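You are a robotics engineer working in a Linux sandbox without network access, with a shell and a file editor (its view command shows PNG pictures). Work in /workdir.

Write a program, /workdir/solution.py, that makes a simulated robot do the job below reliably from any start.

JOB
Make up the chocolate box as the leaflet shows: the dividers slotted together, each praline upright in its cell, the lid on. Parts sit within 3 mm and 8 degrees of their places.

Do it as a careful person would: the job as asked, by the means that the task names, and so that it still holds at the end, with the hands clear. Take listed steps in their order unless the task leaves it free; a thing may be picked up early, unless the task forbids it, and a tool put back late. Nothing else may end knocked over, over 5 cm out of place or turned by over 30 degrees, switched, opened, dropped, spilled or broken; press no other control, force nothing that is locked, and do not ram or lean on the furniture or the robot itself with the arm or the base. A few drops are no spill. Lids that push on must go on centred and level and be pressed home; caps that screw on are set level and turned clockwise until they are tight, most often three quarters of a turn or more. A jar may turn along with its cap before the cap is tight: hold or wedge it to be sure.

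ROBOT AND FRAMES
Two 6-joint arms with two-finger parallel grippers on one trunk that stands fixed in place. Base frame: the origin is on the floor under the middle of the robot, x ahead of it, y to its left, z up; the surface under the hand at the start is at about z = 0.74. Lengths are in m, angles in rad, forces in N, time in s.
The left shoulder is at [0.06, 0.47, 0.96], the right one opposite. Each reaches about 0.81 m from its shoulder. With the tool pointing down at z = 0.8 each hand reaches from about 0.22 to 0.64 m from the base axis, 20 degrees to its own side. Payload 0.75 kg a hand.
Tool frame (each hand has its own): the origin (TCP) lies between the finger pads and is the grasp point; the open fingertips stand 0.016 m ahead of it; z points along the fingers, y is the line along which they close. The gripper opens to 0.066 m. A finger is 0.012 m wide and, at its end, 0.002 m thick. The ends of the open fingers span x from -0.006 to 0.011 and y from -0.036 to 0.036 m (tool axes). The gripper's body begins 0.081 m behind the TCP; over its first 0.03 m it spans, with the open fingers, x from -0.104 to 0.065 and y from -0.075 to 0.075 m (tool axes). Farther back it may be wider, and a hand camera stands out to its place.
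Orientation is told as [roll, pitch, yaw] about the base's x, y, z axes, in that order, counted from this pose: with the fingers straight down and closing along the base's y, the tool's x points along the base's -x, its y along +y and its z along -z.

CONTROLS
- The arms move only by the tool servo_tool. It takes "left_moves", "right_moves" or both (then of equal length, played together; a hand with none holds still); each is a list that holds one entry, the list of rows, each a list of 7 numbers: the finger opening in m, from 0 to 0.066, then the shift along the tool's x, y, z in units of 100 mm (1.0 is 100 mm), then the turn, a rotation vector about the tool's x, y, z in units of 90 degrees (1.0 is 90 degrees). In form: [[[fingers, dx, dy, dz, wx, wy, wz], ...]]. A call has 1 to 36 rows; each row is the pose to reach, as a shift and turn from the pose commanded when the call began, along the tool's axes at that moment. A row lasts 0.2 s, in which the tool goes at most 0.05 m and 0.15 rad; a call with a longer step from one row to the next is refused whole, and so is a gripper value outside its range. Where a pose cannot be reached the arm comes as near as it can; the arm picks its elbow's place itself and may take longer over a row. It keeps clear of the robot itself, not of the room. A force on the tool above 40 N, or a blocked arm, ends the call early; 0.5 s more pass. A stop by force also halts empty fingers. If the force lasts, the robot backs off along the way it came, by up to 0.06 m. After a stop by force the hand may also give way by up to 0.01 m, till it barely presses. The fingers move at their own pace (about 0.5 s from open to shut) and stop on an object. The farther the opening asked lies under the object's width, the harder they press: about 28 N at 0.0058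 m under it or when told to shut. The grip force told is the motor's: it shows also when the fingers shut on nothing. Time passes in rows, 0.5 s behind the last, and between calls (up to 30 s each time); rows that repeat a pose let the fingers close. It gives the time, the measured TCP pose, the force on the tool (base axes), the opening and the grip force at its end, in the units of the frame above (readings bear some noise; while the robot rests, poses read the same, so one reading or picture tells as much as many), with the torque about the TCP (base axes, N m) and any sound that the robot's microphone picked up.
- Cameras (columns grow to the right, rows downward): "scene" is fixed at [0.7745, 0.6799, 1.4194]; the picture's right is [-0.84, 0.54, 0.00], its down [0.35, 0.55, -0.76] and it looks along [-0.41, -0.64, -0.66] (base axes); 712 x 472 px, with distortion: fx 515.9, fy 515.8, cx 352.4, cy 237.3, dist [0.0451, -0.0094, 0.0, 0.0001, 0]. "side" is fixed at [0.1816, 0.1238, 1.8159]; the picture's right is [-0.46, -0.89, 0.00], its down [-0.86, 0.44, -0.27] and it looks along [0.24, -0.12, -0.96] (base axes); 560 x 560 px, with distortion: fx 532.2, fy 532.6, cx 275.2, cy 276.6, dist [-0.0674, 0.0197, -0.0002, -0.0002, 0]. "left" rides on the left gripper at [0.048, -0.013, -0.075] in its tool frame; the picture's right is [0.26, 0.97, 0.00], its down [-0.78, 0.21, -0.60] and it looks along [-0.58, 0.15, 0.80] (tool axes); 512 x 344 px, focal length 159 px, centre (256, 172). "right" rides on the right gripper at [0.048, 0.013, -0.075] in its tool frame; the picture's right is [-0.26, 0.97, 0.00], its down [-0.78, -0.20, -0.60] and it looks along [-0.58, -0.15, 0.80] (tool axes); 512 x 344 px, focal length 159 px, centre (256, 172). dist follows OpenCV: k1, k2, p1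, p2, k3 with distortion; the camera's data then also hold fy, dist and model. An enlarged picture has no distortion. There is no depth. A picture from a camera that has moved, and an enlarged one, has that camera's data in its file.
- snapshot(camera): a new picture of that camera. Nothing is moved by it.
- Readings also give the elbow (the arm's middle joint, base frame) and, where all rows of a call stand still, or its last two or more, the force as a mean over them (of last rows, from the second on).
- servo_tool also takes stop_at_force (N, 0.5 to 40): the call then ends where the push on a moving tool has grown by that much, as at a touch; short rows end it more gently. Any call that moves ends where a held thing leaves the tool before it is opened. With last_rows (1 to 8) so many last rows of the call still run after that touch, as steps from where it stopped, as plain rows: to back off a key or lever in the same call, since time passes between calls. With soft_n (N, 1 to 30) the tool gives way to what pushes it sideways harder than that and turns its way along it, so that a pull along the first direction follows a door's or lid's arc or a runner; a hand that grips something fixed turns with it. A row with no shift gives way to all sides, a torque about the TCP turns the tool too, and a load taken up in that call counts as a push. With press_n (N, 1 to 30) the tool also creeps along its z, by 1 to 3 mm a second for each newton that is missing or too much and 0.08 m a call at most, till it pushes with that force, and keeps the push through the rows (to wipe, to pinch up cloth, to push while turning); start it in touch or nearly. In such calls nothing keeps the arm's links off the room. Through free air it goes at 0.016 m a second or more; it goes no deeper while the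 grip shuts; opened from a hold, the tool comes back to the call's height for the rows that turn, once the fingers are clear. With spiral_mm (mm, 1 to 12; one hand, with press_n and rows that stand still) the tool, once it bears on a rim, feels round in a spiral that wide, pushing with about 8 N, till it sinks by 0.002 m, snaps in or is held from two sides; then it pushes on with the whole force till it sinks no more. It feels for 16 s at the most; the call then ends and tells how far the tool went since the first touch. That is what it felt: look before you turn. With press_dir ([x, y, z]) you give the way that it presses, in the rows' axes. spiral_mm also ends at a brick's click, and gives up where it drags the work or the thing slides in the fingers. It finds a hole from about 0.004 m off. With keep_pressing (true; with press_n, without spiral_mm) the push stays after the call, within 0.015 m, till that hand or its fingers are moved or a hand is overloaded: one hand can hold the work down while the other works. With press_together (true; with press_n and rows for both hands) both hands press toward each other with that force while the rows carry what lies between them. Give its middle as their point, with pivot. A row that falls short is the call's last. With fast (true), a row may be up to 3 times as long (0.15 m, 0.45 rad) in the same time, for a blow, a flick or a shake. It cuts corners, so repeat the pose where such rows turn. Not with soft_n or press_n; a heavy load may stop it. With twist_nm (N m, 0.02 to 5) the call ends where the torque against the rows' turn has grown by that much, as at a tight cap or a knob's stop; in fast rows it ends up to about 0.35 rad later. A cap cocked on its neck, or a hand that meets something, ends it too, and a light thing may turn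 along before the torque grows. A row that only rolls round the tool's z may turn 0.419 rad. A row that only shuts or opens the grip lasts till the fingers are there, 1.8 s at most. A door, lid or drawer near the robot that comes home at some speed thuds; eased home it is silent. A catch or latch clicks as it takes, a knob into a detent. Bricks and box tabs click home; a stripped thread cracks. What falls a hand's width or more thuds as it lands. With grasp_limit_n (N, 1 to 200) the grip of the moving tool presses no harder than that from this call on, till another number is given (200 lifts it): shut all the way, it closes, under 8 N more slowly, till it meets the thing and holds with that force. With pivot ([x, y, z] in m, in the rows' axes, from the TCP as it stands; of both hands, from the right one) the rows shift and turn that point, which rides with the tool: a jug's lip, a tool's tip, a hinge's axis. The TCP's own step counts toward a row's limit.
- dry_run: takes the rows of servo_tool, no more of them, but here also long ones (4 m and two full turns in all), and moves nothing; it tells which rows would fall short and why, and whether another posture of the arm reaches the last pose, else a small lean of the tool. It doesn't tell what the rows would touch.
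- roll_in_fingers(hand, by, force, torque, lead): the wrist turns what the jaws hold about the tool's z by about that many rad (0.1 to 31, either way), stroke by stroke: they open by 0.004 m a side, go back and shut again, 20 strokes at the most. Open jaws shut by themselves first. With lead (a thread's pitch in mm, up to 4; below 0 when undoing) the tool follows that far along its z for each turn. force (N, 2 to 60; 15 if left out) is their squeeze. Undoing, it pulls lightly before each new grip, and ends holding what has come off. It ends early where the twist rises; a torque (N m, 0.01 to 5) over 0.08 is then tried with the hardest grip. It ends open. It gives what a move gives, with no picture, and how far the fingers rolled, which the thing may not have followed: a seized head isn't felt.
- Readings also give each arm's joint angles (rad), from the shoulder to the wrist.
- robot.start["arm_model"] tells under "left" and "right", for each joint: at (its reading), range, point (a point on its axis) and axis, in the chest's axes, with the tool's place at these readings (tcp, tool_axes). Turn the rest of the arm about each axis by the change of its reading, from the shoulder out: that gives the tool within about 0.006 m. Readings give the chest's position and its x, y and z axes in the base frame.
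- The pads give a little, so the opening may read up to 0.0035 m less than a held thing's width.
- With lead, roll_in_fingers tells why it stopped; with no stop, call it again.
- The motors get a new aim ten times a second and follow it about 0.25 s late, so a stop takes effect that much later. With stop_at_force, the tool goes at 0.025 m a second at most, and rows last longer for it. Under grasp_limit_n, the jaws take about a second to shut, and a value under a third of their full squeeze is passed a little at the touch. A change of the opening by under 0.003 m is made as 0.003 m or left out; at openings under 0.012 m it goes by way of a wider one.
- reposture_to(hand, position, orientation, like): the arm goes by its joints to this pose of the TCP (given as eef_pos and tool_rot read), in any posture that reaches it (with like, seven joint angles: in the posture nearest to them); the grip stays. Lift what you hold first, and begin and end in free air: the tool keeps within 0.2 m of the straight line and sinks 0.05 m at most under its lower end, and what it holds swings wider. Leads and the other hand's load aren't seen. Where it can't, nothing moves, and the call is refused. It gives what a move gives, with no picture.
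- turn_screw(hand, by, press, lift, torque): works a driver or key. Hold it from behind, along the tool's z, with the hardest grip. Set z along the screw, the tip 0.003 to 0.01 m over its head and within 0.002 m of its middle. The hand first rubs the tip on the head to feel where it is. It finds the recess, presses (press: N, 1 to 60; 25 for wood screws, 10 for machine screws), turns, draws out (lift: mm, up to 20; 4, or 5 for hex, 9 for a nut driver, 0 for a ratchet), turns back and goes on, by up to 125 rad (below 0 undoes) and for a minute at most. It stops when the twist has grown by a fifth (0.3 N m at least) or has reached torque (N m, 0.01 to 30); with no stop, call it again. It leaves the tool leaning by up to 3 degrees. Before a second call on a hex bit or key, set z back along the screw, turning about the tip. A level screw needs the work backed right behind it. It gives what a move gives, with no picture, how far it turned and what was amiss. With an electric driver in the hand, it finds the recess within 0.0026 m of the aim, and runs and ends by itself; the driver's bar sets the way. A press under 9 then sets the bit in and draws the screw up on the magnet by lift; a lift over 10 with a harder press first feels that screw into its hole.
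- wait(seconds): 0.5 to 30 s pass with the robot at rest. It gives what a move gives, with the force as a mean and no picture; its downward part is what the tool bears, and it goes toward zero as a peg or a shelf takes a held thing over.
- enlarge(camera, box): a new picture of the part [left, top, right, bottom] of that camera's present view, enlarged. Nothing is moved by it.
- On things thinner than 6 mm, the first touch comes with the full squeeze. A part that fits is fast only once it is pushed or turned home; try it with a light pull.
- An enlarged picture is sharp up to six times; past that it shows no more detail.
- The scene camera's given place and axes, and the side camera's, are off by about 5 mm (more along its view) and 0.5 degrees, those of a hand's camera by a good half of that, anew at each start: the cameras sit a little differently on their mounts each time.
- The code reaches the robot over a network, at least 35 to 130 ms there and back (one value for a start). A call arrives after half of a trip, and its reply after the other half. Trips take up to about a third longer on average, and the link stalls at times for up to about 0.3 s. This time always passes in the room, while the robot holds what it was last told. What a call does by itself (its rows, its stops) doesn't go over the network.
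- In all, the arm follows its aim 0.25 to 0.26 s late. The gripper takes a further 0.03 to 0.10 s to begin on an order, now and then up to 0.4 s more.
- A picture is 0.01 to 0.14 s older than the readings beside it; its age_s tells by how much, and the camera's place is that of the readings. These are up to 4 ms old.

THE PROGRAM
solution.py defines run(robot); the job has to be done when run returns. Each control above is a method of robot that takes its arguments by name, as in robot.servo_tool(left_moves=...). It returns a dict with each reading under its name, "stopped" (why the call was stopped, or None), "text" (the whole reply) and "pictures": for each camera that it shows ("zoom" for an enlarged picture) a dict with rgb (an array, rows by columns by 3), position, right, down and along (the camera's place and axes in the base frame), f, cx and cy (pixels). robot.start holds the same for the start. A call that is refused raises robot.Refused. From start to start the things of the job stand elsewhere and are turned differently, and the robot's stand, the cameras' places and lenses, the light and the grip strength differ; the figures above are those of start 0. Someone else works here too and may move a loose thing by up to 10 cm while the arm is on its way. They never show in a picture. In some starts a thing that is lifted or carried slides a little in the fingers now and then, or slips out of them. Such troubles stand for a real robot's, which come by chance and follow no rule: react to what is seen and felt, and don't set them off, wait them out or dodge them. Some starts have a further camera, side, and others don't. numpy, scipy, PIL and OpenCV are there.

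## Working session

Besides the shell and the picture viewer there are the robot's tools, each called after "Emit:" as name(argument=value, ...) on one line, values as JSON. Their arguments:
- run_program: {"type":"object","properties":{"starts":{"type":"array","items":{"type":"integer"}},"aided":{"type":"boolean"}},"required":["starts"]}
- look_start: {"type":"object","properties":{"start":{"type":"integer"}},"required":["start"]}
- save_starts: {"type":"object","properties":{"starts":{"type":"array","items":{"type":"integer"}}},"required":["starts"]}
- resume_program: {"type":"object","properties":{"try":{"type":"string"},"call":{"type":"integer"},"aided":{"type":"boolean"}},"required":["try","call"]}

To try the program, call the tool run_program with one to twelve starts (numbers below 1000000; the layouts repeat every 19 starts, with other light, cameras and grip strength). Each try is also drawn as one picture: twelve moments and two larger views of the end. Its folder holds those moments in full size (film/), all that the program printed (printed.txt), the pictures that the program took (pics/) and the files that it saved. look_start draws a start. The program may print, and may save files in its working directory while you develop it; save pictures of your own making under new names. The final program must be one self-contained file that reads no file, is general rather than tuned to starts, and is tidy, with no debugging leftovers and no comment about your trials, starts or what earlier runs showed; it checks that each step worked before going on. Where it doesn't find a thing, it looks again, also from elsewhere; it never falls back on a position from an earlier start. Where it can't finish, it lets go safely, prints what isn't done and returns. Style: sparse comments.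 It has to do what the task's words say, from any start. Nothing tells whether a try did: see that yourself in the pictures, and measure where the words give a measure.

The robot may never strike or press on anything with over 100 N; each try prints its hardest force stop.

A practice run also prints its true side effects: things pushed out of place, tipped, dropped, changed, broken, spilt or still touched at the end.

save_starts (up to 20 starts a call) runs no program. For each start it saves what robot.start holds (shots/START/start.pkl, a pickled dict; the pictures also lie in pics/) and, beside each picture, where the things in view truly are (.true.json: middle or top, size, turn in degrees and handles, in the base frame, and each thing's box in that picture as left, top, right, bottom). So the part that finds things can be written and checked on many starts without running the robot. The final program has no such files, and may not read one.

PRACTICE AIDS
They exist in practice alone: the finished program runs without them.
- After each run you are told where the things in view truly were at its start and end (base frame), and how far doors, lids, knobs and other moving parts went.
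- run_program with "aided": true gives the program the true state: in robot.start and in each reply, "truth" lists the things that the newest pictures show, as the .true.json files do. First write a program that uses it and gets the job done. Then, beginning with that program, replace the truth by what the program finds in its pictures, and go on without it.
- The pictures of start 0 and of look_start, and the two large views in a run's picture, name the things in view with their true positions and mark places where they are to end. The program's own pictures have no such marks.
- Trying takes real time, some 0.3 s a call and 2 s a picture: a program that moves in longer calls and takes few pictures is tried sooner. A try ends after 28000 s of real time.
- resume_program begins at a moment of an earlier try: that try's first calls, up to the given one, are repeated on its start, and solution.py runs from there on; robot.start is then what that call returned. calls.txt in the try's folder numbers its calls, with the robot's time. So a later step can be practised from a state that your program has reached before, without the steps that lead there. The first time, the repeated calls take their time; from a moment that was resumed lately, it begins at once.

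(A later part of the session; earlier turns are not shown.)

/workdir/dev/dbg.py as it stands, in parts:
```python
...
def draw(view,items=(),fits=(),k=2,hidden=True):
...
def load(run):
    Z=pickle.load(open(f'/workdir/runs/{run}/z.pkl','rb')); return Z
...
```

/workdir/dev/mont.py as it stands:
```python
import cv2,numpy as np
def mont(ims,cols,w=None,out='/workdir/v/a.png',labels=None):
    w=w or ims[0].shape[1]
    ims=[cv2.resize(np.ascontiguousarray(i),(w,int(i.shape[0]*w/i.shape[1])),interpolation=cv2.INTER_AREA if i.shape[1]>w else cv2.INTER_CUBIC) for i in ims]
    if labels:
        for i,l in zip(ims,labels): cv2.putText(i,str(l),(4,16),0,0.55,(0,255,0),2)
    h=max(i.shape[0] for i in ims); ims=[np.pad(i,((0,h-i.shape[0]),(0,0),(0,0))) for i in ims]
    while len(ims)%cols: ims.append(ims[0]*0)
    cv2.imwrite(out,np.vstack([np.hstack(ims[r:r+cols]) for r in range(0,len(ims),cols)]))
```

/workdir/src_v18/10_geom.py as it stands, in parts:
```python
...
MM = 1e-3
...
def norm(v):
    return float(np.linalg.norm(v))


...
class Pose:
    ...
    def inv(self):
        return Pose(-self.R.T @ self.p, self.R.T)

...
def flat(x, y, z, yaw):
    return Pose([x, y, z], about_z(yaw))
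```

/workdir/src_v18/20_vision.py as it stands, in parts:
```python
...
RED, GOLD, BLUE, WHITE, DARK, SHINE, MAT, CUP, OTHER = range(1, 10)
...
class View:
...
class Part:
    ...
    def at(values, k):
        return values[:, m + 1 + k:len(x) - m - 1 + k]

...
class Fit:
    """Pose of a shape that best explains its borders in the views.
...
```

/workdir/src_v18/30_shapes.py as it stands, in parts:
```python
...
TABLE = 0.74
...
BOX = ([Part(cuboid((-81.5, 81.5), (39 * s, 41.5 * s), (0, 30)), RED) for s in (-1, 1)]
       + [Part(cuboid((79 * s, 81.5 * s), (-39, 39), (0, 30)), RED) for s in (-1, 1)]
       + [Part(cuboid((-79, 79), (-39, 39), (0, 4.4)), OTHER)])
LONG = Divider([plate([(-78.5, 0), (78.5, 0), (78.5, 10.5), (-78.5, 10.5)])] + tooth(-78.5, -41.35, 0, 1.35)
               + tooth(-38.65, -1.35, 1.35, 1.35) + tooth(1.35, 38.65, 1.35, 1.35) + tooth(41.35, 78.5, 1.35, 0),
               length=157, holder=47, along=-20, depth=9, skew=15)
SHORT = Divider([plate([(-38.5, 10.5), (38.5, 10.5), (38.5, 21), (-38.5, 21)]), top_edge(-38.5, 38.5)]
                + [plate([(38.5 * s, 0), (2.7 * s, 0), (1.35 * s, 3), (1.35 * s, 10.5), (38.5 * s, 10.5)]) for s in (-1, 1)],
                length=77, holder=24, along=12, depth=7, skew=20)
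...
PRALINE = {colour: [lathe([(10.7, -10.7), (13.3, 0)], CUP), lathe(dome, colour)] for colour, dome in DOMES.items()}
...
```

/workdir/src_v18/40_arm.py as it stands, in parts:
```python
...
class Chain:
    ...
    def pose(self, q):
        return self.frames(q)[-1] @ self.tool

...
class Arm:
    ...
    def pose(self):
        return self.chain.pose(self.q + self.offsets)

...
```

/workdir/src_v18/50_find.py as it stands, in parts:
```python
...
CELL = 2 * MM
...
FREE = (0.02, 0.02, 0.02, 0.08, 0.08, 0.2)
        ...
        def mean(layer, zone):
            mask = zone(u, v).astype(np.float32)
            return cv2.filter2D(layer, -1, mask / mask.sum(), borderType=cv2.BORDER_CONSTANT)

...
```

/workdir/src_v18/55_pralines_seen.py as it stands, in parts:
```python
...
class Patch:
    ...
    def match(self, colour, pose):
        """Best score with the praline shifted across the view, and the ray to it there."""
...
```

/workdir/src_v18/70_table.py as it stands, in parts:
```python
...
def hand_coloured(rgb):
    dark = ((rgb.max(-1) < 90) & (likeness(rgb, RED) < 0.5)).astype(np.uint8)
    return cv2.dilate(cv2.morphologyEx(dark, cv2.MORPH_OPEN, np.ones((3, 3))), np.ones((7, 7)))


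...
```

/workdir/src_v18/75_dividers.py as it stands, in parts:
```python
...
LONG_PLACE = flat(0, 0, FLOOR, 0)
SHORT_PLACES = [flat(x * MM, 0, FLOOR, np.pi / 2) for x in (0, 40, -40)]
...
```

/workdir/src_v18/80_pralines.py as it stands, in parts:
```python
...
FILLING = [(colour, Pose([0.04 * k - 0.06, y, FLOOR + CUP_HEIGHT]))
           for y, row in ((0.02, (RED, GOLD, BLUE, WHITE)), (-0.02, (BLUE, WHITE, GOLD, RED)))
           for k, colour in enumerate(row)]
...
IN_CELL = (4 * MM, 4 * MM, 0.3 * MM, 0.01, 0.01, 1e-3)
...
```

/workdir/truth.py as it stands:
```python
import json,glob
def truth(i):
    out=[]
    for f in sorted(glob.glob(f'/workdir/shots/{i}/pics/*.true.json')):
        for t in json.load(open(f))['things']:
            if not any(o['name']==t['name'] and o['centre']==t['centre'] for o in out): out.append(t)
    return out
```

```bash
cd /workdir && cat dev/off.py dev/x25.py; cat build.py; cat runs/060_start267/pics/747_zoom.json; ls dev
```

```text
from dbg import *
class Fake:
    class Refused(Exception): pass
    def __init__(s,n): s.start=start(n%19)
    def reposture_to(s,**k): raise s.Refused()
def table(run):
    Z=load(run); T=Table(Fake(int(run.split('start')[1])))
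    for a,(o,p,R) in zip(T.arms,Z['cal']): a.offsets=o; a.mount=Pose(p,R)
    A=views(Z,'finding the parts'); T.box=Pose(*Z['box']); T.front=table_front(A); T.mats,T.leaflet=ground_marks(A)
    return T,Z

_run=run
def run(robot):
    Z=pickle.load(open('/workdir/runs/056_start258/z.pkl','rb')); S=pickle.load(open('/workdir/shots/258/start.pkl','rb'))
    print(list(robot.start))
    class R:
        Refused=robot.Refused
        start=S
        def reposture_to(s,**k): raise robot.Refused('x')
    table=Table(R())
    table.robot=robot
    for a,(o,p,Rm) in zip(table.arms,Z['cal']):
        a.robot=robot; a.offsets=o; a.mount=Pose(p,Rm); a.read(robot.start); a.opening=0.014 if a.side=='left' else WIDE; a.anchor()
    def view(n):
        p=dict(Z['pics'][n]); p['rgb']=cv2.imdecode(p['rgb'],1); v=View(p); v.pose=Pose(*p['pose']); v.hidden=cv2.imdecode(p['hidden'],0); return v
    table.box=flat(.3101,.0904,TABLE,-30.3*DEG); table.spot=table.box; table.packed=[(LONG,LONG_PLACE)]
    step=DividerStep(table,SHORT,SHORT_PLACES[0]); step.inside=True
    try: step.run(); print('done')
    except Exception as e: print('FAIL',repr(e))
    table.park(table.left)
    dump(table)
"""build.py [dev|final] [extra files]: joins src/*.py into solution.py; #DBG lines are for development only."""
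import sys,glob
mode=sys.argv[1]; fs=sorted(glob.glob('/workdir/src/*.py'))
txt=[open(f).read() for f in fs]
if mode=='final':
    out=''.join(l for l in ''.join(txt).splitlines(True) if '#DBG' not in l).rstrip()+'\n'
else:
    out=txt[0]+open('/workdir/dev/hdr.py').read()+''.join(txt[1:])+''.join(open(f).read() for f in sys.argv[2:])
open('/workdir/solution.py','w').write(out); compile(out,'s','exec'); print(len(out.splitlines()),'lines')
{"position": [0.3279, 0.0843, 0.9715], "right": [0.6338, 0.7735, -0.0065], "down": [0.6035, -0.4892, 0.6296], "along": [0.4837, -0.403, -0.777], "f": 326.4, "cx": 268.3, "cy": 352.2, "age_s": 0.036}b.py
b1.py
b2.py
b3.py
b4.py
b5.py
b6.py
b7.py
b8.py
base0.py
cal.pkl
chk.py
cramp.py
cramp2.py
cup4.pkl
dbg.py
e1.py
e2.py
e30.py
e31.py
e32.py
e33.py
e34.py
e35.py
e36.py
e37.py
e60.py
e61.py
e62.py
e63.py
e70.py
e71.py
e72.py
e_alike.py
e_b2.py
e_behind.py
e_cramp.py
e_fish.py
e_lid.py
e_lid2.py
e_lid3.py
e_long.py
e_mask.py
e_roll.py
e_run.py
e_square.py
e_tidy.py
e_tidy2.py
e_tint.py
ed.py
ex.pkl
fl.py
hdr.py
held.pkl
held5.pkl
held_res0.pkl
held_res1.pkl
kin0.py
l1.py
l2.py
l3.py
lean.py
lg.sh
lid.pkl
m0.py
mk_ex.py
mk_held.py
mk_lid.py
mont.py
mouth.py
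n1.py
n2.py
n3.py
off.py
p1.py
p2.py
p3.py
p4.py
p5.py
p6.py
p7.py
p8.py
r027.txt
r035.txt
r037.txt
r040.txt
r041.txt
r043.txt
r050.txt
r052.txt
r055.txt
r060.txt
see.py
st.py
st.sh
st2.py
st3.py
sw11.pkl
sw15.pkl
t1.py
t2.py
t3.py
t4.py
t41.py
t5.py
t6.py
t7.py
t8.py
t_cup.py
t_cup2.py
t_cup3.py
t_cup4.py
t_cup5.py
t_dark.py
t_held.py
t_held2.py
t_held3.py
t_held4.py
t_held5.py
t_lid.py
t_lid2.py
t_lid3.py
t_lid4.py
t_n.py
t_s.py
t_s2.py
t_s3.py
t_stray0.py
t_stray1.py
t_stray2.py
tb.py
tint.pkl
u1.py
u2.py
u3.py
u4.py
u5.py
u6.py
u7.py
v1.py
v2.py
vis0.py
w1.py
w2.py
w3.py
x1.py
x10.py
x11.py
x12.py
x13.py
x2.py
x20.py
x21.py
x22.py
x23.py
x24.py
x25.py
x26.py
x3.py
x4.py
x5.py
x6.py
x7.py
x8.py
x9.py
```

```bash
cd /workdir && sed -n 140,302p src/70_table.py; cat dev/dbg.py dev/hdr.py; sed -n 130,196p src/85_lid.py
```

```text
    def find_dividers(self, views, kind):
        self.dividers[kind] = []
        clear = self.clear_ground(self.lid) & (np.linalg.norm(GRID - self.left.chain.shoulder[:2], axis=-1) < 0.66)
        if self.lid:
            clear &= ~footprint(self.lid, 184, 60)
        guesses = divider_candidates(views, kind.length, clear)[:1 if kind is LONG else 3]
        self.dividers[kind] = [Fit(views, kind, guess, [SHINE], STANDING, (3, 2), 3 * MM).pose for guess in guesses]

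    def take_stock(self):
        views = self.survey()
        own = [view for view in views if view.pose.p[1] > -0.05]
        self.front = table_front(views)
        self.mats, self.leaflet = ground_marks(views)
        self.mats &= ~footprint(self.box, 185, 105)
        self.lid = self.lid_in(own)
        self.find_dividers(own, LONG)
        self.find_dividers(own, SHORT)
        self.holders = self.dividers[LONG] + self.dividers[SHORT]
        self.sweets = self.sweets_in(views)
        log('stock',.16-self.front[0,340],self.lid,list(self.dividers.values()),np.array(self.sweets)[:,:2].round(3).tolist())  #DBG

    # ------------------------------------------------------------ the box

    def standing_things(self):
        taken = ~self.clear_ground(self.box)
        for sweet in self.sweets[:9]:
            taken |= np.linalg.norm(GRID - sweet[:2], axis=-1) < 0.022
        return taken

    def work_spot(self):
        """A place on the bare table where both hands reach all of the box."""
        taken = (self.standing_things() | self.mats | (self.front < 4 * MM)).astype(np.float32)
        left, right = (arm.chain.shoulder[:2] for arm in self.arms)
        facing = np.arctan2(GRID[..., 1] - left[1], GRID[..., 0] - left[0])

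        def score(mean):
            R = about_z(mean.yaw)[:2, :2]
            to_left = np.max([np.linalg.norm(GRID + R @ [x, 0] - left, axis=-1) for x in (-0.04, 0.04)], 0)
            to_right = np.max([np.linalg.norm(GRID + R @ [x, y] - right, axis=-1)
                               for x in (-0.06, 0.06) for y in (-0.02, 0.02)], 0)
            cost = ((np.maximum(to_left - 0.53, 0) / 0.03) ** 2 + (np.maximum(to_right - 0.6, 0) / 0.06) ** 2
                    + (wrap(mean.yaw - facing, np.pi) / 0.8) ** 2)
            return 8 - cost - 3000 * mean(taken, border(163, 83, -99, 4)) - 30 * mean(taken, border(163, 83, -99, 14))

        value, spot = matches(score, TABLE, 1, 0, np.arange(0, 180, 7.5) * DEG)[0]
        log('spot',spot,value)  #DBG
        if value < -8:
            raise Trouble("there is no room for the box")
        return spot

    def set_out(self):
        """Brings the box to a free place within reach of both hands."""
        self.park(self.right)
        self.spot = self.work_spot()
        self.bring_box(self.left)
        self.park(self.left)

    def bring_box(self, arm):
        for _ in range(6):
            try:
                self.find_box(arm)
                if alike(self.box, self.spot):
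                    return
                self.carry_box(arm, self.spot)
            except Stopped:
                self.let_go(arm)
        raise Trouble("the box could not be brought within reach")

    def carry_box(self, arm, spot):
        walls = [(x, y, 0) for x in range(-50, 51, 20) for y in (-40.25, 40.25)] + cuboid((-80.25, 80.25), (-10, 10), (90,))
        depth, opening = (8 * MM, 0.013) if self.packed else (14 * MM, 0.03)
        options = []
        for x, y, yaw in walls:
            for lean in np.arange(0, 0.65, 0.1):
                for back in (0, 180):
                    grip = pinch(x * MM, y * MM, RIM - depth, (yaw + back) * DEG, lean)
                    for goal in both_ways(spot) + [flat(*spot.p + [0.06, 0, 0], self.box.yaw)]:
                        stretch = max(arm.stretch(self.box @ grip), arm.stretch(goal @ grip))
                        cost = (np.hypot(x, y) / 50) ** 2 + (lean / 0.3) ** 2 + (max(stretch - 0.53, 0) / 0.03) ** 2
                        cost += abs(wrap(goal.yaw - self.box.yaw)) + 50 * (not alike(goal, spot))
                        options += [(cost, grip, goal)] if stretch < 0.58 else []
        options.sort(key=lambda option: option[0])
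        for _, grip, goal in options:
            spin = wrap(goal.yaw - self.box.yaw)
            way = [flat(*(self.box.p + (goal.p - self.box.p) * k), self.box.yaw + spin * k) for k in np.linspace(0, 1, 7)]
            if all(arm.can(pose @ grip + UP * 0.03, 0.59) for pose in way):
                break
        else:
            raise Trouble("the box is out of reach")
        taken = self.standing_things()
        lift = UP * (0.04 if any((footprint(pose, 175, 95) & taken).any() for pose in way) else 0.018)
        log('carry',grip,goal,lift)  #DBG
        arm.opening = 0.03
        self.travel(arm, self.box @ grip + UP * 0.03)
        fit = self.close_up(arm, BOX, self.box, [RED], STANDING, others=self.contents(self.box))
        arm.opening = opening
        if fit.share < 0.7:
            return
        arm.line(fit.pose @ grip + UP * 0.018, fit.pose @ grip)
        arm.trim(fit.pose @ grip, within=(1.5, 1.5, 1.5))
        arm.grip(0, grasp_limit_n=200)
        log('wall',arm.gap)  #DBG
        if 0.4 * MM < arm.gap < 4 * MM:
            arm.line(arm.pose + lift, *[pose @ grip + lift for pose in way[1:]])
            arm.line(goal @ grip + UP * MM, step=0.008)
            self.box = goal
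        arm.grip(min(opening, 0.02))
        arm.line(arm.pose + UP * 0.035)
        arm.opening = WIDE

    def station(self):
        """Sets the right hand's camera beside the box."""
        for side in (0, 0.3, -0.3):
            pose = self.viewpoint(self.right, self.box.p + UP * RIM, 0.33, side, 0.45, ahead=0.45)
            self.right.opening = WIDE
            if pose and (norm(pose.p - self.right.pose.p) < 0.03 or self.visit(self.right, pose)):
                return
        raise Trouble("there is no view of the box")

    def track_box(self, view, things=()):
        """The box's pose, if it is still near where it was last seen."""
        guess, others = level(self.box, TABLE), self.contents(self.box) + list(things)
        fit = Fit([view], BOX, guess, [RED], LEVEL, (8, 4, 2, 1), others=others)
        if fit.share < 0.72:
            nearby = [guess @ Pose(shift) for shift in np.array(cuboid((-9, 9), (-6, 6), (0,))) * MM]
            other = Fit.best([view], BOX, nearby, [RED], LEVEL, (8, 4, 2, 1), others=others)
            fit = other if other.count > fit.count else fit
        log('  watch',view.n,fit.pose,round(fit.share,2),fit.count); keep(view,[(BOX,fit.pose)],[fit])  #DBG
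        return fit.pose if fit.share > 0.6 else None

    def watch(self, things=()):
        """Both hands' views of the box and of things at it, in the left arm's frame; None if the box is gone."""
        views, poses = [], []
        points = np.vstack([corners(BOX, self.box)] + [corners(*thing) for thing in things])
        for arm in self.arms:
            views.append(self.zoom(arm, points))
            poses.append(self.track_box(views[-1], things))
            if poses[-1] is None:
                return None
        self.box = poses[0]
        views[1].pose = poses[0] @ poses[1].inv @ views[1].pose
        self.mask(views[1], self.right)
        views[1].hidden &= hand_coloured(views[1].rgb)
        return views

    def overlook(self, poses, things=()):
        """Watches the box and things in it (box axes), with the left hand at the first of poses() that it reaches."""
        for _ in range(3):
            self.left.opening = WIDE
            if any(pose and self.left.can(pose, 0.6) and self.visit(self.left, pose) for pose in poses()):
                views = self.watch([(shape, self.box @ place) for shape, place in things])
                if views:
                    return views
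                self.recover_box()
        raise Trouble("the box is not seen")

    def recover_box(self):
        """Finds the box with the right hand and sets it back, while the left one waits aside."""
        self.park(self.left)
        self.bring_box(self.right)
        self.station()


import sys,glob,pickle,time,json
sys.path[:0]=['/workdir','/workdir/dev']
GM=[];LAG=[];TRIM=[];PICS=[]
def log(*a): print(*a)
for _f in sorted(glob.glob('/workdir/src/*.py')): exec(compile(open(_f).read(),_f,'exec'))
from mont import mont
from truth import truth
np.set_printoptions(suppress=True,linewidth=200,precision=2)
Pose.__repr__=lambda s:'<%s %s>'%((s.p*1e3).round(1),np.degrees(turn_of(s.R)).round(1))
def draw(view,items=(),fits=(),k=2,hidden=True):
    im=view.rgb.astype(np.uint8)[...,::-1].copy()
    if hidden: im[view.hidden>0,0]=np.minimum(im[view.hidden>0,0].astype(int)+60,255)
    im=cv2.resize(im,None,fx=k,fy=k,interpolation=cv2.INTER_CUBIC)
    pt=lambda a:tuple(np.round(((a+.5)*k-.5)*16).astype(int))
    for f in fits:
        for v,P,e,n in getattr(f,'marks',[]):
            if v is view:
                for a in e: cv2.circle(im,pt(a),20,(255,0,0),-1,cv2.LINE_AA,4)
    for shape,pose in items:
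        for st in set(p.stuff for p in shape):
            for a in contour(view,shape,pose,st,0.0012,[i for i in items if i[1] is not pose])[1]: cv2.circle(im,pt(a),10,(0,255,0),-1,cv2.LINE_AA,4)
    return im
def start(i): return pickle.load(open(f'/workdir/shots/{i}/start.pkl','rb'))
def load(run):
    Z=pickle.load(open(f'/workdir/runs/{run}/z.pkl','rb')); return Z
def view(Z,n):
    p=dict(Z['pics'][n]); p['rgb']=cv2.imdecode(p['rgb'],1); v=View(p); v.pose=Pose(*p['pose']); v.hidden=cv2.imdecode(p['hidden'],0); v.tag=p['tag']; v.n=n
    v.arms=[(Pose(a[0],a[1]),a[2]) for a in p['arms']]; return v
def views(Z,tag): return [view(Z,n) for n,p in enumerate(Z['pics']) if p['tag'][0]==tag]

def keep(*a): pass
def shown(Z,n,k=1):
    v=view(Z,n); im=draw(v,k=k,hidden=False); pt=lambda a:tuple(np.round(((a+.5)*k-.5)*16).astype(int))
    for d in Z['pics'][n].get('drawn',[]):
        v.pose=Pose(*d['pose'])
        for name,p,R in d['items']:
            if name:
                S=globals()[name[0]]
                for st in set(q.stuff for q in S):
                    for a in contour(v,S,Pose(p,R),st,0.002)[1]: cv2.circle(im,pt(a),10,(0,255,0),-1,cv2.LINE_AA,4)
        for e in d['marks']:
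            for a in e: cv2.circle(im,pt(a),14,(255,0,0),-1,cv2.LINE_AA,4)
    return im
def show(run,ns,cols=4,w=None,k=1,raw=False):
    Z=load(run); mont([draw(view(Z,n),k=k,hidden=False) if raw else shown(Z,n,k) for n in ns],cols,w=w,labels=ns)
import pickle,time
np.set_printoptions(suppress=True,linewidth=200,precision=2)
GM=[];LAG=[];TRIM=[];PICS=[];LOG=[]
Pose.__repr__=lambda s:'<%s %s>'%((s.p*1e3).round(1),np.degrees(turn_of(s.R)).round(1))
def log(*a):
    LOG.append(' '.join(str(round(x,3)) if isinstance(x,float) else str(x) for x in a))
    try: open('log.txt','a').write(LOG[-1]+'\n')
    except Exception: pass
def _name(s):
    s=list(s)
    return [k for k,v in globals().items() if k.isupper() and (isinstance(v,list) or hasattr(v,'parts')) and k not in('PICS','LOG') and len(list(v))>1 and list(v)[0] is s[0]][:1]
def keep(view,items=(),fits=()):
    PICS[view.n].setdefault('drawn',[]).append(dict(pose=(view.pose.p,view.pose.R),items=[(_name(s),p.p,p.R) for s,p in items],marks=[e for f in fits for v,P,e,n in getattr(f,'marks',[]) if v is view]))
def dump(c,**kw):
    pickle.dump(dict(pics=PICS,lag=LAG,log=LOG,cal=[(a.offsets,a.mount.p,a.mount.R) for a in c.arms],box=c.box and (c.box.p,c.box.R),**kw),open('z.pkl','wb'))
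def _truth(table):
    try: return table.robot.snapshot(camera='scene').get('truth') if 'truth' in table.robot.start else None
    except Exception: return None
def true_miss(table,colour,place):
    T=_truth(table)
    if not T: return ''
    b=[t for t in T if t['name']=='chocolate box']
    if not b: return 'nobox'
    B=turned_like(flat(*b[0]['centre'][:2],TABLE,b[0]['yaw']*DEG),table.box); B=flat(*B.p,B.yaw+np.clip(wrap(table.box.yaw-B.yaw),-.4*DEG,.4*DEG))
    P=[(B.inv@np.array(t['centre'])-place.p,t['tilt']) for t in T if 'praline' in t['name']]
    p=min(P,key=lambda p:norm(p[0][:2]),default=None)
    S=[round(wrap(t['yaw']-b[0]['yaw']-90,180)) for t in T if 'short' in t['name'] and norm(np.array(t['centre'])-b[0]['centre'])<.06]
    return 'TRUE',p and ((p[0][:2]*1e3).round(1).tolist(),p[1]),S
def true_lid(table):
    return [(t['centre'],t['yaw'],t['tilt']) for t in _truth(table) or [] if t['name'] in('chocolate box','chocolate box lid')]
def true_stray(table,views,colours):
    T=_truth(table); out=None
    b=[t for t in T or [] if t['name']=='chocolate box']
    if b:
        B=turned_like(flat(*b[0]['centre'][:2],TABLE,b[0]['yaw']*DEG),table.box); B=flat(*B.p,B.yaw+np.clip(wrap(table.box.yaw-B.yaw),-.4*DEG,.4*DEG))
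        out=[(t['name'][:4],(B.inv@np.array(t['centre'])*1e3).round().tolist(),t['tilt']) for t in T if 'praline' in t['name']]
        out=[o for o in out if abs(o[1][0])<130 and abs(o[1][1])<90 and all(norm(np.array(o[1])*MM-at.p)>.008 for s,at in table.packed if s in PRALINE.values())]
    PICS[views[0].n]['stray']=dict(ns=[v.n for v in views],poses=[(v.pose.p,v.pose.R) for v in views],colours=colours,packed=[(_name(s) or [c for c in PRALINE if PRALINE[c] is s],at.p,at.R) for s,at in table.packed],truth=out)
    return 'TRUE',out

    def put_back(self):
        """Sets the lid down where it was taken, for a new grip."""
        arm = self.arm
        arm.carry(self.taken_at + UP * 0.05)
        arm.line(self.taken_at + UP * 2 * MM, step=0.006)
        arm.grip(0.04)
        arm.line(arm.pose + UP * 0.04, step=0.01)
        self.table.lid = self.taken_at @ BY_BOW.inv

    def measure(self):
        """Measures the lid in the hand and the box under it; tells whether both were seen."""
        table, arm = self.table, self.arm
        fit = self.sight(arm.pose @ self.held, HANGING)
        if fit:
            self.held = arm.pose.inv @ fit.pose
        box = self.watch([(LID, arm.pose @ self.held)])
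        log('  held',self.held)  #DBG
        if box:
            table.box = self.bridge @ box
        else:
            table.recover_box()
        return box is not None

    def put_on(self):
        """Hooks one corner over the box, draws it snug, levels the lid and presses it home."""
        table, arm = self.table, self.arm
        table.station()
        if not self.in_reach():
            return table.recover_box()
        arm.carry(self.tool(-45))
        table.lid = level(table.box, TABLE)
        if not self.measure():
            return None
        arm.line(self.tool(-6, 4.5, 8), step=0.008)
        if not self.measure():
            return None
        arm.trim(self.tool(-6, 4.5, 8), self.held.p, (1.2, 1.2, 1.5), 6)
        arm.line(self.tool(5, 4.5, 8), step=0.003)
        arm.trim(self.tool(5, 4.5, 8), self.held.p, (1.5, 1.5, 1), 4)
        log('  hooked',self.tool(5,4.5,8).inv@arm.pose,arm.force,true_lid(table))  #DBG
        home = self.tool(12.5, -5)
        arm.line(self.tool(5, -3, 8), self.tool(5, -5), home, step=0.002)
        log('  down',home.inv@arm.pose,arm.force,true_lid(table))  #DBG
        if arm.pose.p[2] - home.p[2] > 5 * MM:
            self.failures += 1
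            return arm.line(arm.pose + UP * 0.015, arm.pose + UP * 0.05, step=0.005)
        self.on_box, table.box = True, turned_like(level(home @ self.held, table.box.p[2]), table.box)
        arm.line(home + UP * -0.011, step=0.002)
        arm.send([arm.aim] * 3)
        log('  pressed',home.inv@arm.pose,arm.force,true_lid(table))  #DBG
        arm.line(home + UP * MM, step=0.004)
        arm.grip(0.034)
        return arm.line(arm.pose + UP * 0.04, step=0.01)

    def inspect(self):
        """Tells whether the lid lies level, right down on the box."""
        table, arm = self.table, self.arm
        arm.opening = WIDE
        table.visit(arm, table.viewpoint(arm, table.box.p + UP * RIM, 0.22, slant=0.3))
        home = table.box @ LID_PLACE
        lid = self.sight(home, RESTING, [(BOX, table.box)])
        log('LID',lid and (home.inv@lid.pose,round(lid.share,2)),true_lid(table))  #DBG
        self.on_box = lid is not None and abs(lid.pose.p[2] - home.p[2]) < 3 * MM and lid.pose.tilt < 2.2 * DEG
        return self.on_box
```

```bash
cd /workdir/dev && cat > q1.py <<'E'
from dbg import *
import json
def pic(run,n):
    f=glob.glob(f'/workdir/runs/{run}/pics/{n:03d}_*.png')[0]; p=json.load(open(f[:-3]+'json')); p['rgb']=cv2.imread(f)[...,::-1]; v=View(p); v.n=n
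    v.rgb*=1; v.hidden=hand_coloured(v.rgb)*0
    return v
run='060_start267'
B=flat(.367,.037,TABLE,-np.pi/2)
packed=[(LONG,LONG_PLACE)]+[(SHORT,p) for p in SHORT_PLACES]+[(PRALINE[c],p) for c,p in FILLING]
def boxed(n):
    v=pic(run,n)
    fits=[]
    for dx,dy in product((-20,0,20),(-20,0,20)):
        g=B+np.array([dx,dy,0])*MM
        f=Fit([v],BOX,g,[RED],FREE,(20,12,6,3),4*MM); fits.append(f)
    f=max(fits,key=lambda f:f.count*f.share**2)
    f=Fit([v],BOX,f.pose,[RED],FREE,(4,2,1),others=[(s,f.pose@p) for s,p in packed])
    v.pose=f.pose.inv@v.pose; print(n,f.pose,round(f.share,2),f.count); return v
def cell(views,c,place):
    others=[(BOX,Pose())]+[(s,at) for s,at in packed if norm(at.p-place.p)>MM]
    return Fit(views,PRALINE[c],place,[CUP,c],IN_CELL,(6,3,1.5,1),others=others)
T=np.array([(387,98),(387,59),(388,19),(387,-22),(349,98),(348,59),(348,21),(348,-22)])
print('true',np.array([(B.inv@np.r_[t*MM,0]-p.p)[:2]*1e3 for t,(c,p) in zip(T,FILLING)]).round(1).tolist())
ims=[]
for a,b in ((597,598),(713,714),(747,748),(751,752)):
    V=[boxed(a),boxed(b)]
    for views in (V,V[:1],V[1:]):
        F=[cell(views,c,p) for c,p in FILLING]
        print([v.n for v in views],' '.join('(%4.1f %4.1f|%.2f)'%(*((f.pose.p-p.p)[:2]*1e3),f.share) for f,(c,p) in zip(F,FILLING)))
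        if len(views)==2 and a==747: ims+=[draw(v,[(PRALINE[c],f.pose) for f,(c,p) in zip(F,FILLING)]+[(BOX,Pose())],F,k=2) for v in views]
mont(ims,2)
E
python3 q1.py
```

```text
true [[-1.0, 0.0], [-2.0, 0.0], [-2.0, 1.0], [-1.0, 0.0], [-1.0, 2.0], [-2.0, 1.0], [-4.0, 1.0], [-1.0, 1.0]]
597 <[365.3  36.4 741. ] [ -0.1  -2.8 -89.8]> 0.76 346
598 <[360.9  51.6 744.2] [  1.3   0.9 -90.8]> 0.98 365
[597, 598] (-1.0 -1.1|0.59) (-2.4  0.2|0.41) (-3.2  0.3|0.65) (-3.2 -0.0|0.50) (-2.7 -0.1|0.55) (-1.0  0.2|0.45) (-2.2  0.5|0.44) (-2.6  0.8|0.56)
[597] (-1.1 -1.0|0.75) (-2.5  0.2|0.42) (-3.5  0.2|0.70) ( 0.1  1.3|0.24) (-2.8  0.0|0.50) (-1.0  0.3|0.33) (-2.3  0.6|0.41) (-2.7  0.9|0.49)
[598] (-0.1  0.3|0.35) (-2.0 -0.1|0.30) (-3.0  0.6|0.58) (-3.1 -0.0|0.65) (-2.4  0.3|0.73) (-0.8  0.1|0.74) (-1.7  0.1|0.60) (-2.0  0.3|0.79)
713 <[366.   34.5 741.3] [ -0.1  -2.8 -89.5]> 0.76 343
714 <[361.6  50.1 744.3] [  1.4   0.9 -90.5]> 0.98 365
[713, 714] (-0.9 -1.1|0.74) (-1.7 -0.2|0.41) (-1.7  1.1|0.62) (-0.2 -0.4|0.49) (-2.2  1.4|0.51) (-1.2  0.2|0.46) (-2.4  0.5|0.46) (-0.1  1.0|0.62)
[713] (-1.0 -1.1|0.78) (-1.8 -0.2|0.38) (-1.8  1.1|0.66) ( 0.1 -0.4|0.39) (-2.0  1.1|0.43) (-1.2  0.4|0.33) (-2.8  1.0|0.41) (-0.2  1.0|0.54)
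[714] (-0.3 -0.7|0.43) (-1.7 -0.2|0.46) (-0.9  0.8|0.53) (-0.5 -0.1|0.64) (-2.4  1.5|0.57) (-1.1  0.2|0.78) (-2.1  0.3|0.62) ( 0.6  0.5|0.69)
747 <[365.8  34.9 741.2] [ -0.1  -2.8 -89.4]> 0.76 346
748 <[361.4  50.6 744.4] [  1.4   0.9 -90.4]> 0.98 366
[747, 748] (-0.3 -0.8|0.62) (-1.7 -0.2|0.38) (-1.9  1.1|0.59) (-0.2 -0.4|0.51) (-1.2  1.1|0.52) (-1.2  0.2|0.45) (-2.4  0.5|0.44) (-0.0  0.7|0.58)
[747] (-0.8 -1.3|0.71) (-1.8 -0.3|0.33) (-2.0  1.0|0.63) ( 0.2 -0.4|0.38) (-1.3  1.1|0.44) (-1.2  0.4|0.33) (-2.5  0.7|0.42) (-1.0 -0.2|0.50)
[748] (-0.4 -0.5|0.39) (-1.7 -0.2|0.45) (-1.4  0.4|0.47) (-0.5 -0.1|0.72) (-0.9  1.5|0.63) (-1.2  0.1|0.73) (-2.3  0.3|0.56) ( 0.6  0.4|0.80)
751 <[364.8  35.4 741.2] [ -0.3  -2.7 -89.4]> 0.96 371
752 <[361.3  50.5 744.4] [  1.4   0.9 -90.4]> 0.96 360
[751, 752] (-1.0 -0.9|0.68) (-1.6 -0.2|0.40) (-2.0  1.2|0.63) (-0.2 -0.2|0.60) (-0.9  0.9|0.53) (-1.2  0.1|0.51) (-2.7  0.9|0.48) (-0.1  0.8|0.77)
[751] (-1.0 -0.9|0.72) (-1.8 -0.5|0.44) (-2.2  1.2|0.66) ( 0.2  0.1|0.55) (-1.0  0.8|0.44) (-1.2  0.0|0.38) (-2.9  1.2|0.44) (-0.8  0.7|0.85)
[752] (-1.2 -0.6|0.41) (-1.6 -0.2|0.50) (-1.5  0.4|0.49) (-0.5 -0.1|0.68) (-1.2  1.0|0.66) (-1.0  0.1|0.78) (-2.1  0.3|0.69) ( 0.5  0.5|0.74)
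```

```bash
cd /workdir && grep -h "CELL" runs/05[45]*/log.txt | head -5; python3 - <<'E'
import re,glob,numpy as np
np.set_printoptions(precision=2,suppress=True,linewidth=200)
R=[]
for f in sorted(glob.glob('runs/0[3-5]*_start*/log.txt')):
    for l in open(f):
        m=re.match(r" CELL (\d) (\d+) (\d+) \[([^\]]*)\] \[([^\]]*)\] (\S+) (\d+) \('TRUE', \(\[([^\]]*)\]",l)
        if m:
            fl=lambda s:[float(x) for x in s.replace(',',' ').split()]
            R.append((f.split('/')[1],int(m[1]),int(m[2]),fl(m[4]),fl(m[5])[:2],float(m[6]),fl(m[8])))
print(len(R),sorted(set(r[0][:3] for r in R)))
M=np.array([r[4] for r in R]);T=np.array([r[6] for r in R]);C=np.array([r[1] for r in R])
E=M-T
for c in range(1,5): print(c,(C==c).sum(),E[C==c].mean(0),E[C==c].std(0),np.percentile(np.linalg.norm(E[C==c],axis=1),[50,90,99,100]))
r=np.linalg.norm(T,axis=1); d=np.linalg.norm(M,axis=1)-r
for lo,hi in ((0,1),(1,2),(2,2.5),(2.5,3),(3,4),(4,20)):
    k=(r>=lo)&(r<hi); 
    if k.any(): print(lo,hi,k.sum(),d[k].mean().round(2),d[k].std().round(2),d[k].min().round(2))
for x,rr,dd in zip(R,r,d):
    if rr>2.5 and dd<-.5: print(x)
E
```

```text
 CELL 1 208 209 [-60.  20.] [ 1.46 -0.33 -0.03] 0.82 98 ('TRUE', ([0.8, -0.4], 0), [-1, 1, -1])
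 CELL 2 208 209 [-20.  20.] [0.37 0.42 0.07] 0.59 89 ('TRUE', ([0.6, 1.0], 0), [-1, 1, -1])
 CELL 3 208 209 [20. 20.] [ 0.1  -0.36  0.1 ] 0.42 70 ('TRUE', ([0.7, -2.0], 0), [-1, 1, -1])
 CELL 4 208 209 [60. 20.] [ 0.49  0.13 -0.06] 0.66 75 ('TRUE', ([0.5, -0.5], 0), [-1, 1, -1])
 CELL 3 208 209 [-60. -20.] [ 0.16 -0.61  0.05] 0.56 80 ('TRUE', ([0.4, 1.0], 0), [-1, 1, -1])
1136 ['030', '031', '032', '033', '034', '036', '047', '054', '055']
1 284 [-0.09  0.11] [0.47 0.52] [0.64 1.06 1.44 1.64]
2 284 [ 0.47 -0.  ] [4.32 0.89] [ 0.59  1.08 29.41 42.49]
3 284 [0.02 0.02] [0.64 0.85] [0.9  1.55 2.1  2.22]
4 284 [-0.01  0.05] [0.61 0.59] [0.6  1.06 2.11 5.13]
0 1 197 0.19 0.45 -0.77
1 2 322 -0.05 0.5 -1.43
2 2.5 139 -0.22 0.62 -1.75
2.5 3 114 -0.07 0.64 -1.55
3 4 189 -0.28 0.51 -1.43
4 20 171 -0.35 0.81 -4.96
('030_start100', 2, 188, [20.0, -20.0], [-3.3, 1.36], 0.57, [-3.9, 2.1])
('030_start100', 4, 188, [-60.0, -20.0], [1.66, 2.3], 0.51, [2.1, 2.8])
('030_start100', 3, 188, [60.0, 20.0], [0.5, 2.42], 0.53, [-0.1, 3.2])
('030_start101', 2, 183, [-20.0, 20.0], [-0.85, 3.31], 0.44, [-0.1, 4.1])
('030_start101', 1, 183, [-60.0, 20.0], [1.08, 3.77], 0.74, [1.3, 4.4])
('030_start101', 3, 191, [-20.0, -20.0], [1.79, 0.9], 0.49, [1.6, 2.1])
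('030_start101', 4, 191, [-60.0, -20.0], [0.21, 1.69], 0.53, [0.2, 3.1])
('030_start102', 3, 201, [20.0, 20.0], [-1.13, -4.96], 0.43, [-1.7, -5.7])
('030_start102', 4, 201, [-20.0, -20.0], [2.67, 1.1], 0.37, [3.4, 0.9])
('030_start102', 4, 209, [-20.0, -20.0], [2.52, 1.07], 0.38, [3.3, 1.0])
('030_start102', 4, 217, [-20.0, -20.0], [2.58, 1.09], 0.44, [3.3, 1.0])
('030_start103', 3, 181, [-20.0, -20.0], [1.89, 2.65], 0.43, [1.9, 3.4])
('030_start103', 3, 181, [60.0, 20.0], [0.77, -2.04], 0.48, [-0.2, -3.1])
('030_start103', 3, 189, [60.0, 20.0], [0.76, -2.2], 0.5, [-1.3, -3.0])
('030_start103', 2, 197, [20.0, -20.0], [1.47, -1.26], 0.61, [2.3, -1.6])
('030_start103', 3, 197, [-20.0, -20.0], [0.59, 1.64], 0.49, [1.7, 2.0])
('030_start103', 4, 197, [-60.0, -20.0], [1.63, 1.05], 0.53, [2.2, 1.6])
('030_start103', 2, 205, [20.0, -20.0], [1.45, -1.34], 0.63, [2.3, -1.6])
('030_start103', 3, 205, [-20.0, -20.0], [0.62, 1.02], 0.45, [1.7, 2.0])
('030_start103', 4, 205, [-60.0, -20.0], [1.57, 1.01], 0.54, [2.2, 1.6])
('030_start104', 2, 175, [20.0, -20.0], [-1.66, -4.17], 0.73, [-1.5, -4.9])
('030_start104', 4, 175, [-60.0, -20.0], [0.1, -3.69], 0.8, [0.4, -4.6])
('030_start104', 3, 175, [60.0, 20.0], [0.09, -2.79], 0.53, [-0.9, -3.4])
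('030_start104', 4, 175, [20.0, 20.0], [-1.76, -3.92], 0.51, [-1.9, -4.9])
('030_start104', 1, 199, [60.0, -20.0], [1.96, -0.17], 0.54, [2.5, 0.2])
('030_start106', 3, 170, [20.0, 20.0], [1.84, -0.11], 0.49, [2.4, -0.9])
('030_start106', 4, 170, [60.0, 20.0], [-0.56, 4.47], 0.68, [-0.4, 5.0])
('030_start106', 3, 170, [-60.0, -20.0], [1.38, 1.65], 0.43, [1.6, 2.7])
('030_start106', 1, 170, [60.0, -20.0], [1.43, 2.32], 0.6, [1.3, 3.0])
('030_start106', 3, 178, [-60.0, -20.0], [1.29, 1.82], 0.53, [1.6, 2.7])
('030_start106', 4, 186, [-20.0, -20.0], [1.39, -1.42], 0.53, [2.3, -1.1])
('030_start107', 3, 176, [-20.0, -20.0], [-3.24, 2.97], 0.42, [-3.9, 3.5])
('031_start108', 2, 173, [-20.0, 20.0], [1.96, 2.25], 0.7, [2.0, 3.1])
('031_start108', 1, 173, [60.0, -20.0], [-2.14, -0.58], 0.66, [-2.7, -1.1])
('031_start109', 1, 175, [60.0, -20.0], [-0.51, -2.92], 0.48, [-0.6, -3.9])
('031_start109', 2, 199, [-20.0, 20.0], [-1.13, 2.11], 0.47, [-2.2, 2.8])
('031_start110', 3, 179, [-20.0, -20.0], [-3.07, 0.6], 0.54, [-4.1, 1.7])
('031_start110', 2, 179, [-20.0, 20.0], [-1.87, -1.7], 0.36, [-2.6, -1.6])
('031_start110', 1, 179, [-60.0, 20.0], [-0.19, 4.14], 0.68, [-0.1, 4.9])
('031_start110', 2, 195, [20.0, -20.0], [-1.78, -1.11], 0.41, [-2.1, -1.7])
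('031_start111', 3, 179, [60.0, 20.0], [-0.64, 3.04], 0.48, [-0.3, 3.8])
('031_start111', 2, 179, [-20.0, 20.0], [1.01, -1.92], 0.57, [1.8, -2.3])
('031_start111', 2, 195, [20.0, -20.0], [1.29, -2.54], 0.51, [2.3, -2.7])
('031_start111', 2, 195, [-20.0, 20.0], [1.05, -1.89], 0.56, [1.7, -2.3])
('031_start111', 3, 203, [-20.0, -20.0], [0.31, 1.1], 0.59, [0.4, 2.6])
('031_start111', 3, 211, [-20.0, -20.0], [0.08, 1.08], 0.58, [0.4, 2.6])
('031_start112', 2, 171, [-20.0, 20.0], [-1.66, -0.56], 0.33, [-3.0, 0.2])
('031_start112', 2, 179, [20.0, -20.0], [-0.99, -4.86], 0.03, [-28.8, 0.9])
('031_start112', 3, 179, [-20.0, -20.0], [-0.08, 2.68], 0.32, [-1.6, 3.9])
('031_start112', 4, 179, [-60.0, -20.0], [1.76, -2.72], 0.56, [1.8, -3.9])
('031_start112', 2, 193, [20.0, -20.0], [1.6, -4.18], 0.02, [-38.6, 2.4])
('031_start112', 3, 193, [-20.0, -20.0], [0.58, 1.7], 0.6, [1.4, 2.4])
('031_start112', 4, 193, [-60.0, -20.0], [-1.16, -4.35], 0.18, [-6.0, -5.6])
('031_start112', 4, 193, [20.0, 20.0], [1.45, 4.59], 0.55, [1.2, 5.2])
('031_start112', 2, 205, [20.0, -20.0], [-0.55, -3.66], 0.02, [-34.3, 2.8])
('031_start112', 4, 205, [-60.0, -20.0], [-1.97, -3.7], 0.16, [-5.9, -7.0])
('031_start112', 2, 217, [20.0, -20.0], [4.08, -4.28], 0.03, [-38.0, 1.6])
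('031_start112', 4, 217, [-60.0, -20.0], [-2.81, -3.18], 0.21, [-6.2, -6.8])
('031_start112', 2, 217, [-20.0, 20.0], [1.87, 0.72], 0.4, [3.2, 0.6])
('031_start113', 4, 210, [-60.0, -20.0], [-0.3, -2.38], 0.67, [-0.7, -3.1])
('031_start113', 2, 210, [-20.0, 20.0], [1.47, -4.84], 0.5, [1.1, -5.6])
('031_start113', 3, 220, [-20.0, -20.0], [-0.63, 1.15], 0.61, [-1.0, 2.3])
('031_start113', 2, 220, [-20.0, 20.0], [1.41, -4.55], 0.47, [1.3, -5.3])
('031_start113', 3, 228, [-20.0, -20.0], [-1.07, 1.4], 0.62, [-1.0, 2.3])
('031_start113', 3, 236, [-20.0, -20.0], [-1.06, 1.88], 0.55, [-0.1, 2.8])
('031_start113', 1, 236, [-60.0, 20.0], [0.89, 2.65], 0.63, [1.9, 3.3])
('032_start109', 2, 179, [20.0, -20.0], [1.34, 2.62], 0.58, [2.0, 3.0])
('032_start109', 2, 194, [-20.0, 20.0], [1.98, -0.14], 0.56, [3.0, -0.0])
('032_start110', 3, 179, [-20.0, -20.0], [-0.08, 3.5], 0.53, [-0.3, 4.9])
('032_start110', 2, 195, [20.0, -20.0], [-2.52, -0.67], 0.37, [-3.4, -0.3])
('032_start110', 1, 195, [-60.0, 20.0], [-3.47, 0.42], 0.6, [-4.0, 1.7])
('032_start110', 3, 216, [60.0, 20.0], [2.35, -0.3], 0.43, [2.0, -2.3])
('032_start111', 1, 182, [60.0, -20.0], [-0.33, -2.04], 0.61, [-0.0, -3.0])
('032_start111', 4, 182, [-60.0, -20.0], [1.37, -2.1], 0.64, [2.0, -3.0])
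('032_start111', 2, 182, [-20.0, 20.0], [1.16, -4.11], 0.68, [2.0, -5.0])
('032_start111', 1, 195, [60.0, -20.0], [-0.5, -2.31], 0.68, [-0.0, -3.1])
('032_start111', 4, 195, [-60.0, -20.0], [1.53, -2.22], 0.6, [2.0, -2.9])
('032_start111', 3, 206, [-20.0, -20.0], [0.53, 1.85], 0.7, [0.0, 3.0])
('032_start111', 3, 216, [-20.0, -20.0], [0.22, 1.63], 0.65, [-0.0, 3.0])
('032_start111', 3, 216, [60.0, 20.0], [-1.91, 0.59], 0.56, [-3.0, -0.0])
('032_start112', 3, 171, [60.0, 20.0], [-2.24, 1.05], 0.38, [-3.3, 0.2])
('032_start112', 2, 171, [-20.0, 20.0], [-2.95, -2.53], 0.31, [-4.2, -2.6])
('032_start113', 4, 183, [20.0, 20.0], [-0.43, -4.54], 0.59, [-0.6, -5.5])
('032_start114', 1, 183, [-60.0, 20.0], [2.24, 1.24], 0.69, [2.9, 1.8])
('032_start114', 3, 198, [-20.0, -20.0], [-3.04, 1.59], 0.69, [-2.9, 2.9])
('032_start114', 1, 198, [-60.0, 20.0], [0.93, 0.77], 0.59, [1.9, 1.8])
('032_start114', 3, 208, [60.0, 20.0], [-1.37, 1.2], 0.52, [-3.0, 1.1])
('033_start115', 3, 181, [-20.0, -20.0], [0.41, 2.66], 0.59, [0.6, 3.3])
('033_start115', 3, 190, [-20.0, -20.0], [-0.02, 2.56], 0.58, [0.6, 3.3])
('033_start115', 4, 190, [-60.0, -20.0], [1.0, -2.97], 0.49, [1.8, -3.2])
('033_start115', 3, 199, [-20.0, -20.0], [-0.04, 2.67], 0.6, [-0.3, 4.0])
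('033_start115', 4, 199, [20.0, 20.0], [-2.0, 4.78], 0.5, [-3.1, 4.8])
('033_start116', 3, 193, [-20.0, -20.0], [4.49, -0.21], 0.59, [5.3, -0.2])
('033_start116', 3, 193, [60.0, 20.0], [2.14, -3.59], 0.45, [2.8, -4.2])
('033_start116', 3, 202, [-20.0, -20.0], [3.89, -0.11], 0.52, [5.3, -0.2])
('033_start116', 3, 202, [60.0, 20.0], [2.18, -3.63], 0.52, [2.8, -4.1])
('033_start116', 2, 202, [-20.0, 20.0], [-1.62, -1.31], 0.41, [-2.3, -2.3])
('033_start116', 1, 202, [-60.0, 20.0], [0.13, -2.39], 0.69, [0.7, -2.9])
('033_start116', 1, 211, [-60.0, 20.0], [0.21, -2.47], 0.7, [0.7, -3.1])
('033_start117', 1, 193, [60.0, -20.0], [4.19, -0.61], 0.67, [4.7, -1.0])
('033_start117', 2, 193, [20.0, -20.0], [2.66, -0.28], 0.66, [3.0, -1.2])
('033_start117', 4, 193, [-60.0, -20.0], [3.21, -2.34], 0.52, [3.8, -2.8])
('033_start117', 2, 193, [-20.0, 20.0], [2.12, 3.06], 0.42, [2.1, 4.3])
('033_start117', 4, 202, [-60.0, -20.0], [3.2, -2.35], 0.57, [3.8, -2.8])
('033_start117', 2, 202, [-20.0, 20.0], [2.06, 3.13], 0.42, [2.1, 4.3])
('033_start117', 1, 211, [60.0, -20.0], [2.99, -1.67], 0.68, [3.8, -1.5])
('033_start117', 2, 211, [20.0, -20.0], [2.68, -0.23], 0.56, [3.0, -1.2])
('033_start117', 4, 211, [-60.0, -20.0], [3.19, -2.34], 0.55, [3.8, -2.8])
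('033_start117', 2, 211, [-20.0, 20.0], [1.87, 3.26], 0.42, [2.1, 4.3])
('033_start118', 2, 182, [20.0, -20.0], [2.56, -3.72], 0.55, [2.4, -4.7])
('033_start118', 2, 191, [20.0, -20.0], [2.52, -3.79], 0.54, [2.4, -4.7])
('033_start118', 2, 200, [20.0, -20.0], [-2.37, -3.58], 0.56, [-2.6, -4.4])
('033_start119', 3, 177, [60.0, 20.0], [-1.86, 0.14], 0.44, [-3.3, -0.0])
('033_start119', 1, 177, [-60.0, 20.0], [-4.74, 0.34], 0.71, [-5.3, -0.1])
('033_start119', 3, 187, [-20.0, -20.0], [-3.93, -0.75], 0.58, [-4.5, -0.6])
('033_start119', 3, 187, [60.0, 20.0], [-2.18, 0.45], 0.48, [-3.5, -0.6])
('033_start119', 1, 187, [-60.0, 20.0], [-4.84, 0.32], 0.61, [-5.5, 0.4])
('033_start119', 3, 197, [60.0, 20.0], [-2.21, 0.51], 0.46, [-3.7, 0.1])
('033_start119', 1, 197, [-60.0, 20.0], [-4.87, 0.52], 0.65, [-5.8, -0.5])
('033_start120', 1, 182, [60.0, -20.0], [3.55, -0.31], 0.7, [3.9, -1.8])
('033_start120', 4, 182, [-60.0, -20.0], [-2.27, 2.7], 0.56, [-2.8, 3.7])
('033_start120', 2, 182, [-20.0, 20.0], [3.21, -1.27], 0.3, [4.0, -1.7])
('033_start120', 4, 191, [-60.0, -20.0], [-2.31, 2.62], 0.57, [-2.8, 3.7])
('033_start120', 2, 191, [-20.0, 20.0], [3.54, -1.39], 0.39, [4.0, -1.7])
('033_start120', 1, 200, [60.0, -20.0], [2.26, -0.3], 0.73, [2.6, -1.7])
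('033_start120', 2, 200, [-20.0, 20.0], [3.22, -0.89], 0.31, [3.7, -1.9])
('033_start121', 1, 204, [-60.0, 20.0], [-3.03, -2.34], 0.68, [-3.0, -3.6])
('033_start122', 1, 179, [60.0, -20.0], [3.15, -0.03], 0.79, [4.1, -0.4])
('033_start122', 3, 179, [60.0, 20.0], [-1.17, -2.14], 0.57, [-1.5, -3.1])
('033_start122', 1, 179, [-60.0, 20.0], [2.74, -2.84], 0.65, [2.9, -3.7])
('033_start122', 1, 188, [60.0, -20.0], [0.85, -2.19], 0.73, [2.2, -2.2])
('033_start122', 4, 188, [-60.0, -20.0], [1.53, 1.44], 0.56, [2.7, 0.9])
('033_start122', 3, 188, [60.0, 20.0], [-1.2, -2.09], 0.59, [-1.7, -2.6])
('033_start122', 2, 188, [-20.0, 20.0], [2.6, -1.71], 0.47, [3.4, -2.0])
('033_start122', 4, 197, [-60.0, -20.0], [1.57, 1.55], 0.55, [2.7, 0.9])
('033_start122', 2, 197, [-20.0, 20.0], [2.57, -1.66], 0.49, [3.4, -2.0])
('034_start115', 3, 194, [60.0, 20.0], [-1.83, -0.5], 0.56, [-2.3, -1.0])
('034_start116', 3, 211, [-20.0, -20.0], [-1.28, 3.09], 0.58, [-1.7, 4.5])
('034_start116', 3, 211, [60.0, 20.0], [-4.32, -1.74], 0.5, [-5.4, -1.9])
('034_start116', 2, 211, [-20.0, 20.0], [2.67, -2.19], 0.57, [3.6, -2.3])
('034_start118', 4, 169, [-60.0, -20.0], [1.53, 2.75], 0.53, [1.9, 4.2])
('034_start118', 3, 169, [60.0, 20.0], [-2.34, 0.19], 0.49, [-2.6, -1.2])
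('034_start119', 1, 193, [60.0, -20.0], [-1.57, -1.45], 0.64, [-1.8, -2.6])
('034_start119', 3, 193, [60.0, 20.0], [-2.45, -0.65], 0.48, [-3.1, -1.6])
('034_start119', 4, 193, [20.0, 20.0], [-2.66, -1.49], 0.43, [-3.1, -1.9])
('034_start120', 1, 195, [-60.0, 20.0], [0.62, 2.09], 0.63, [0.1, 2.7])
('034_start122', 1, 177, [60.0, -20.0], [2.18, -0.76], 0.73, [3.3, -0.9])
('034_start122', 2, 177, [20.0, -20.0], [-1.49, -2.18], 0.57, [-1.9, -3.0])
('034_start122', 2, 177, [-20.0, 20.0], [-0.04, -3.39], 0.4, [0.1, -3.9])
('034_start122', 2, 192, [-20.0, 20.0], [-0.44, -3.07], 0.43, [-0.8, -4.4])
('047_start209', 1, 210, [-60.0, 20.0], [1.95, -1.24], 0.64, [2.9, -0.4])
('047_start209', 1, 220, [-60.0, 20.0], [1.79, -0.71], 0.67, [2.9, -0.4])
('047_start213', 1, 239, [-60.0, 20.0], [-5.92, 5.77], 0.37, [-6.5, 7.1])
```

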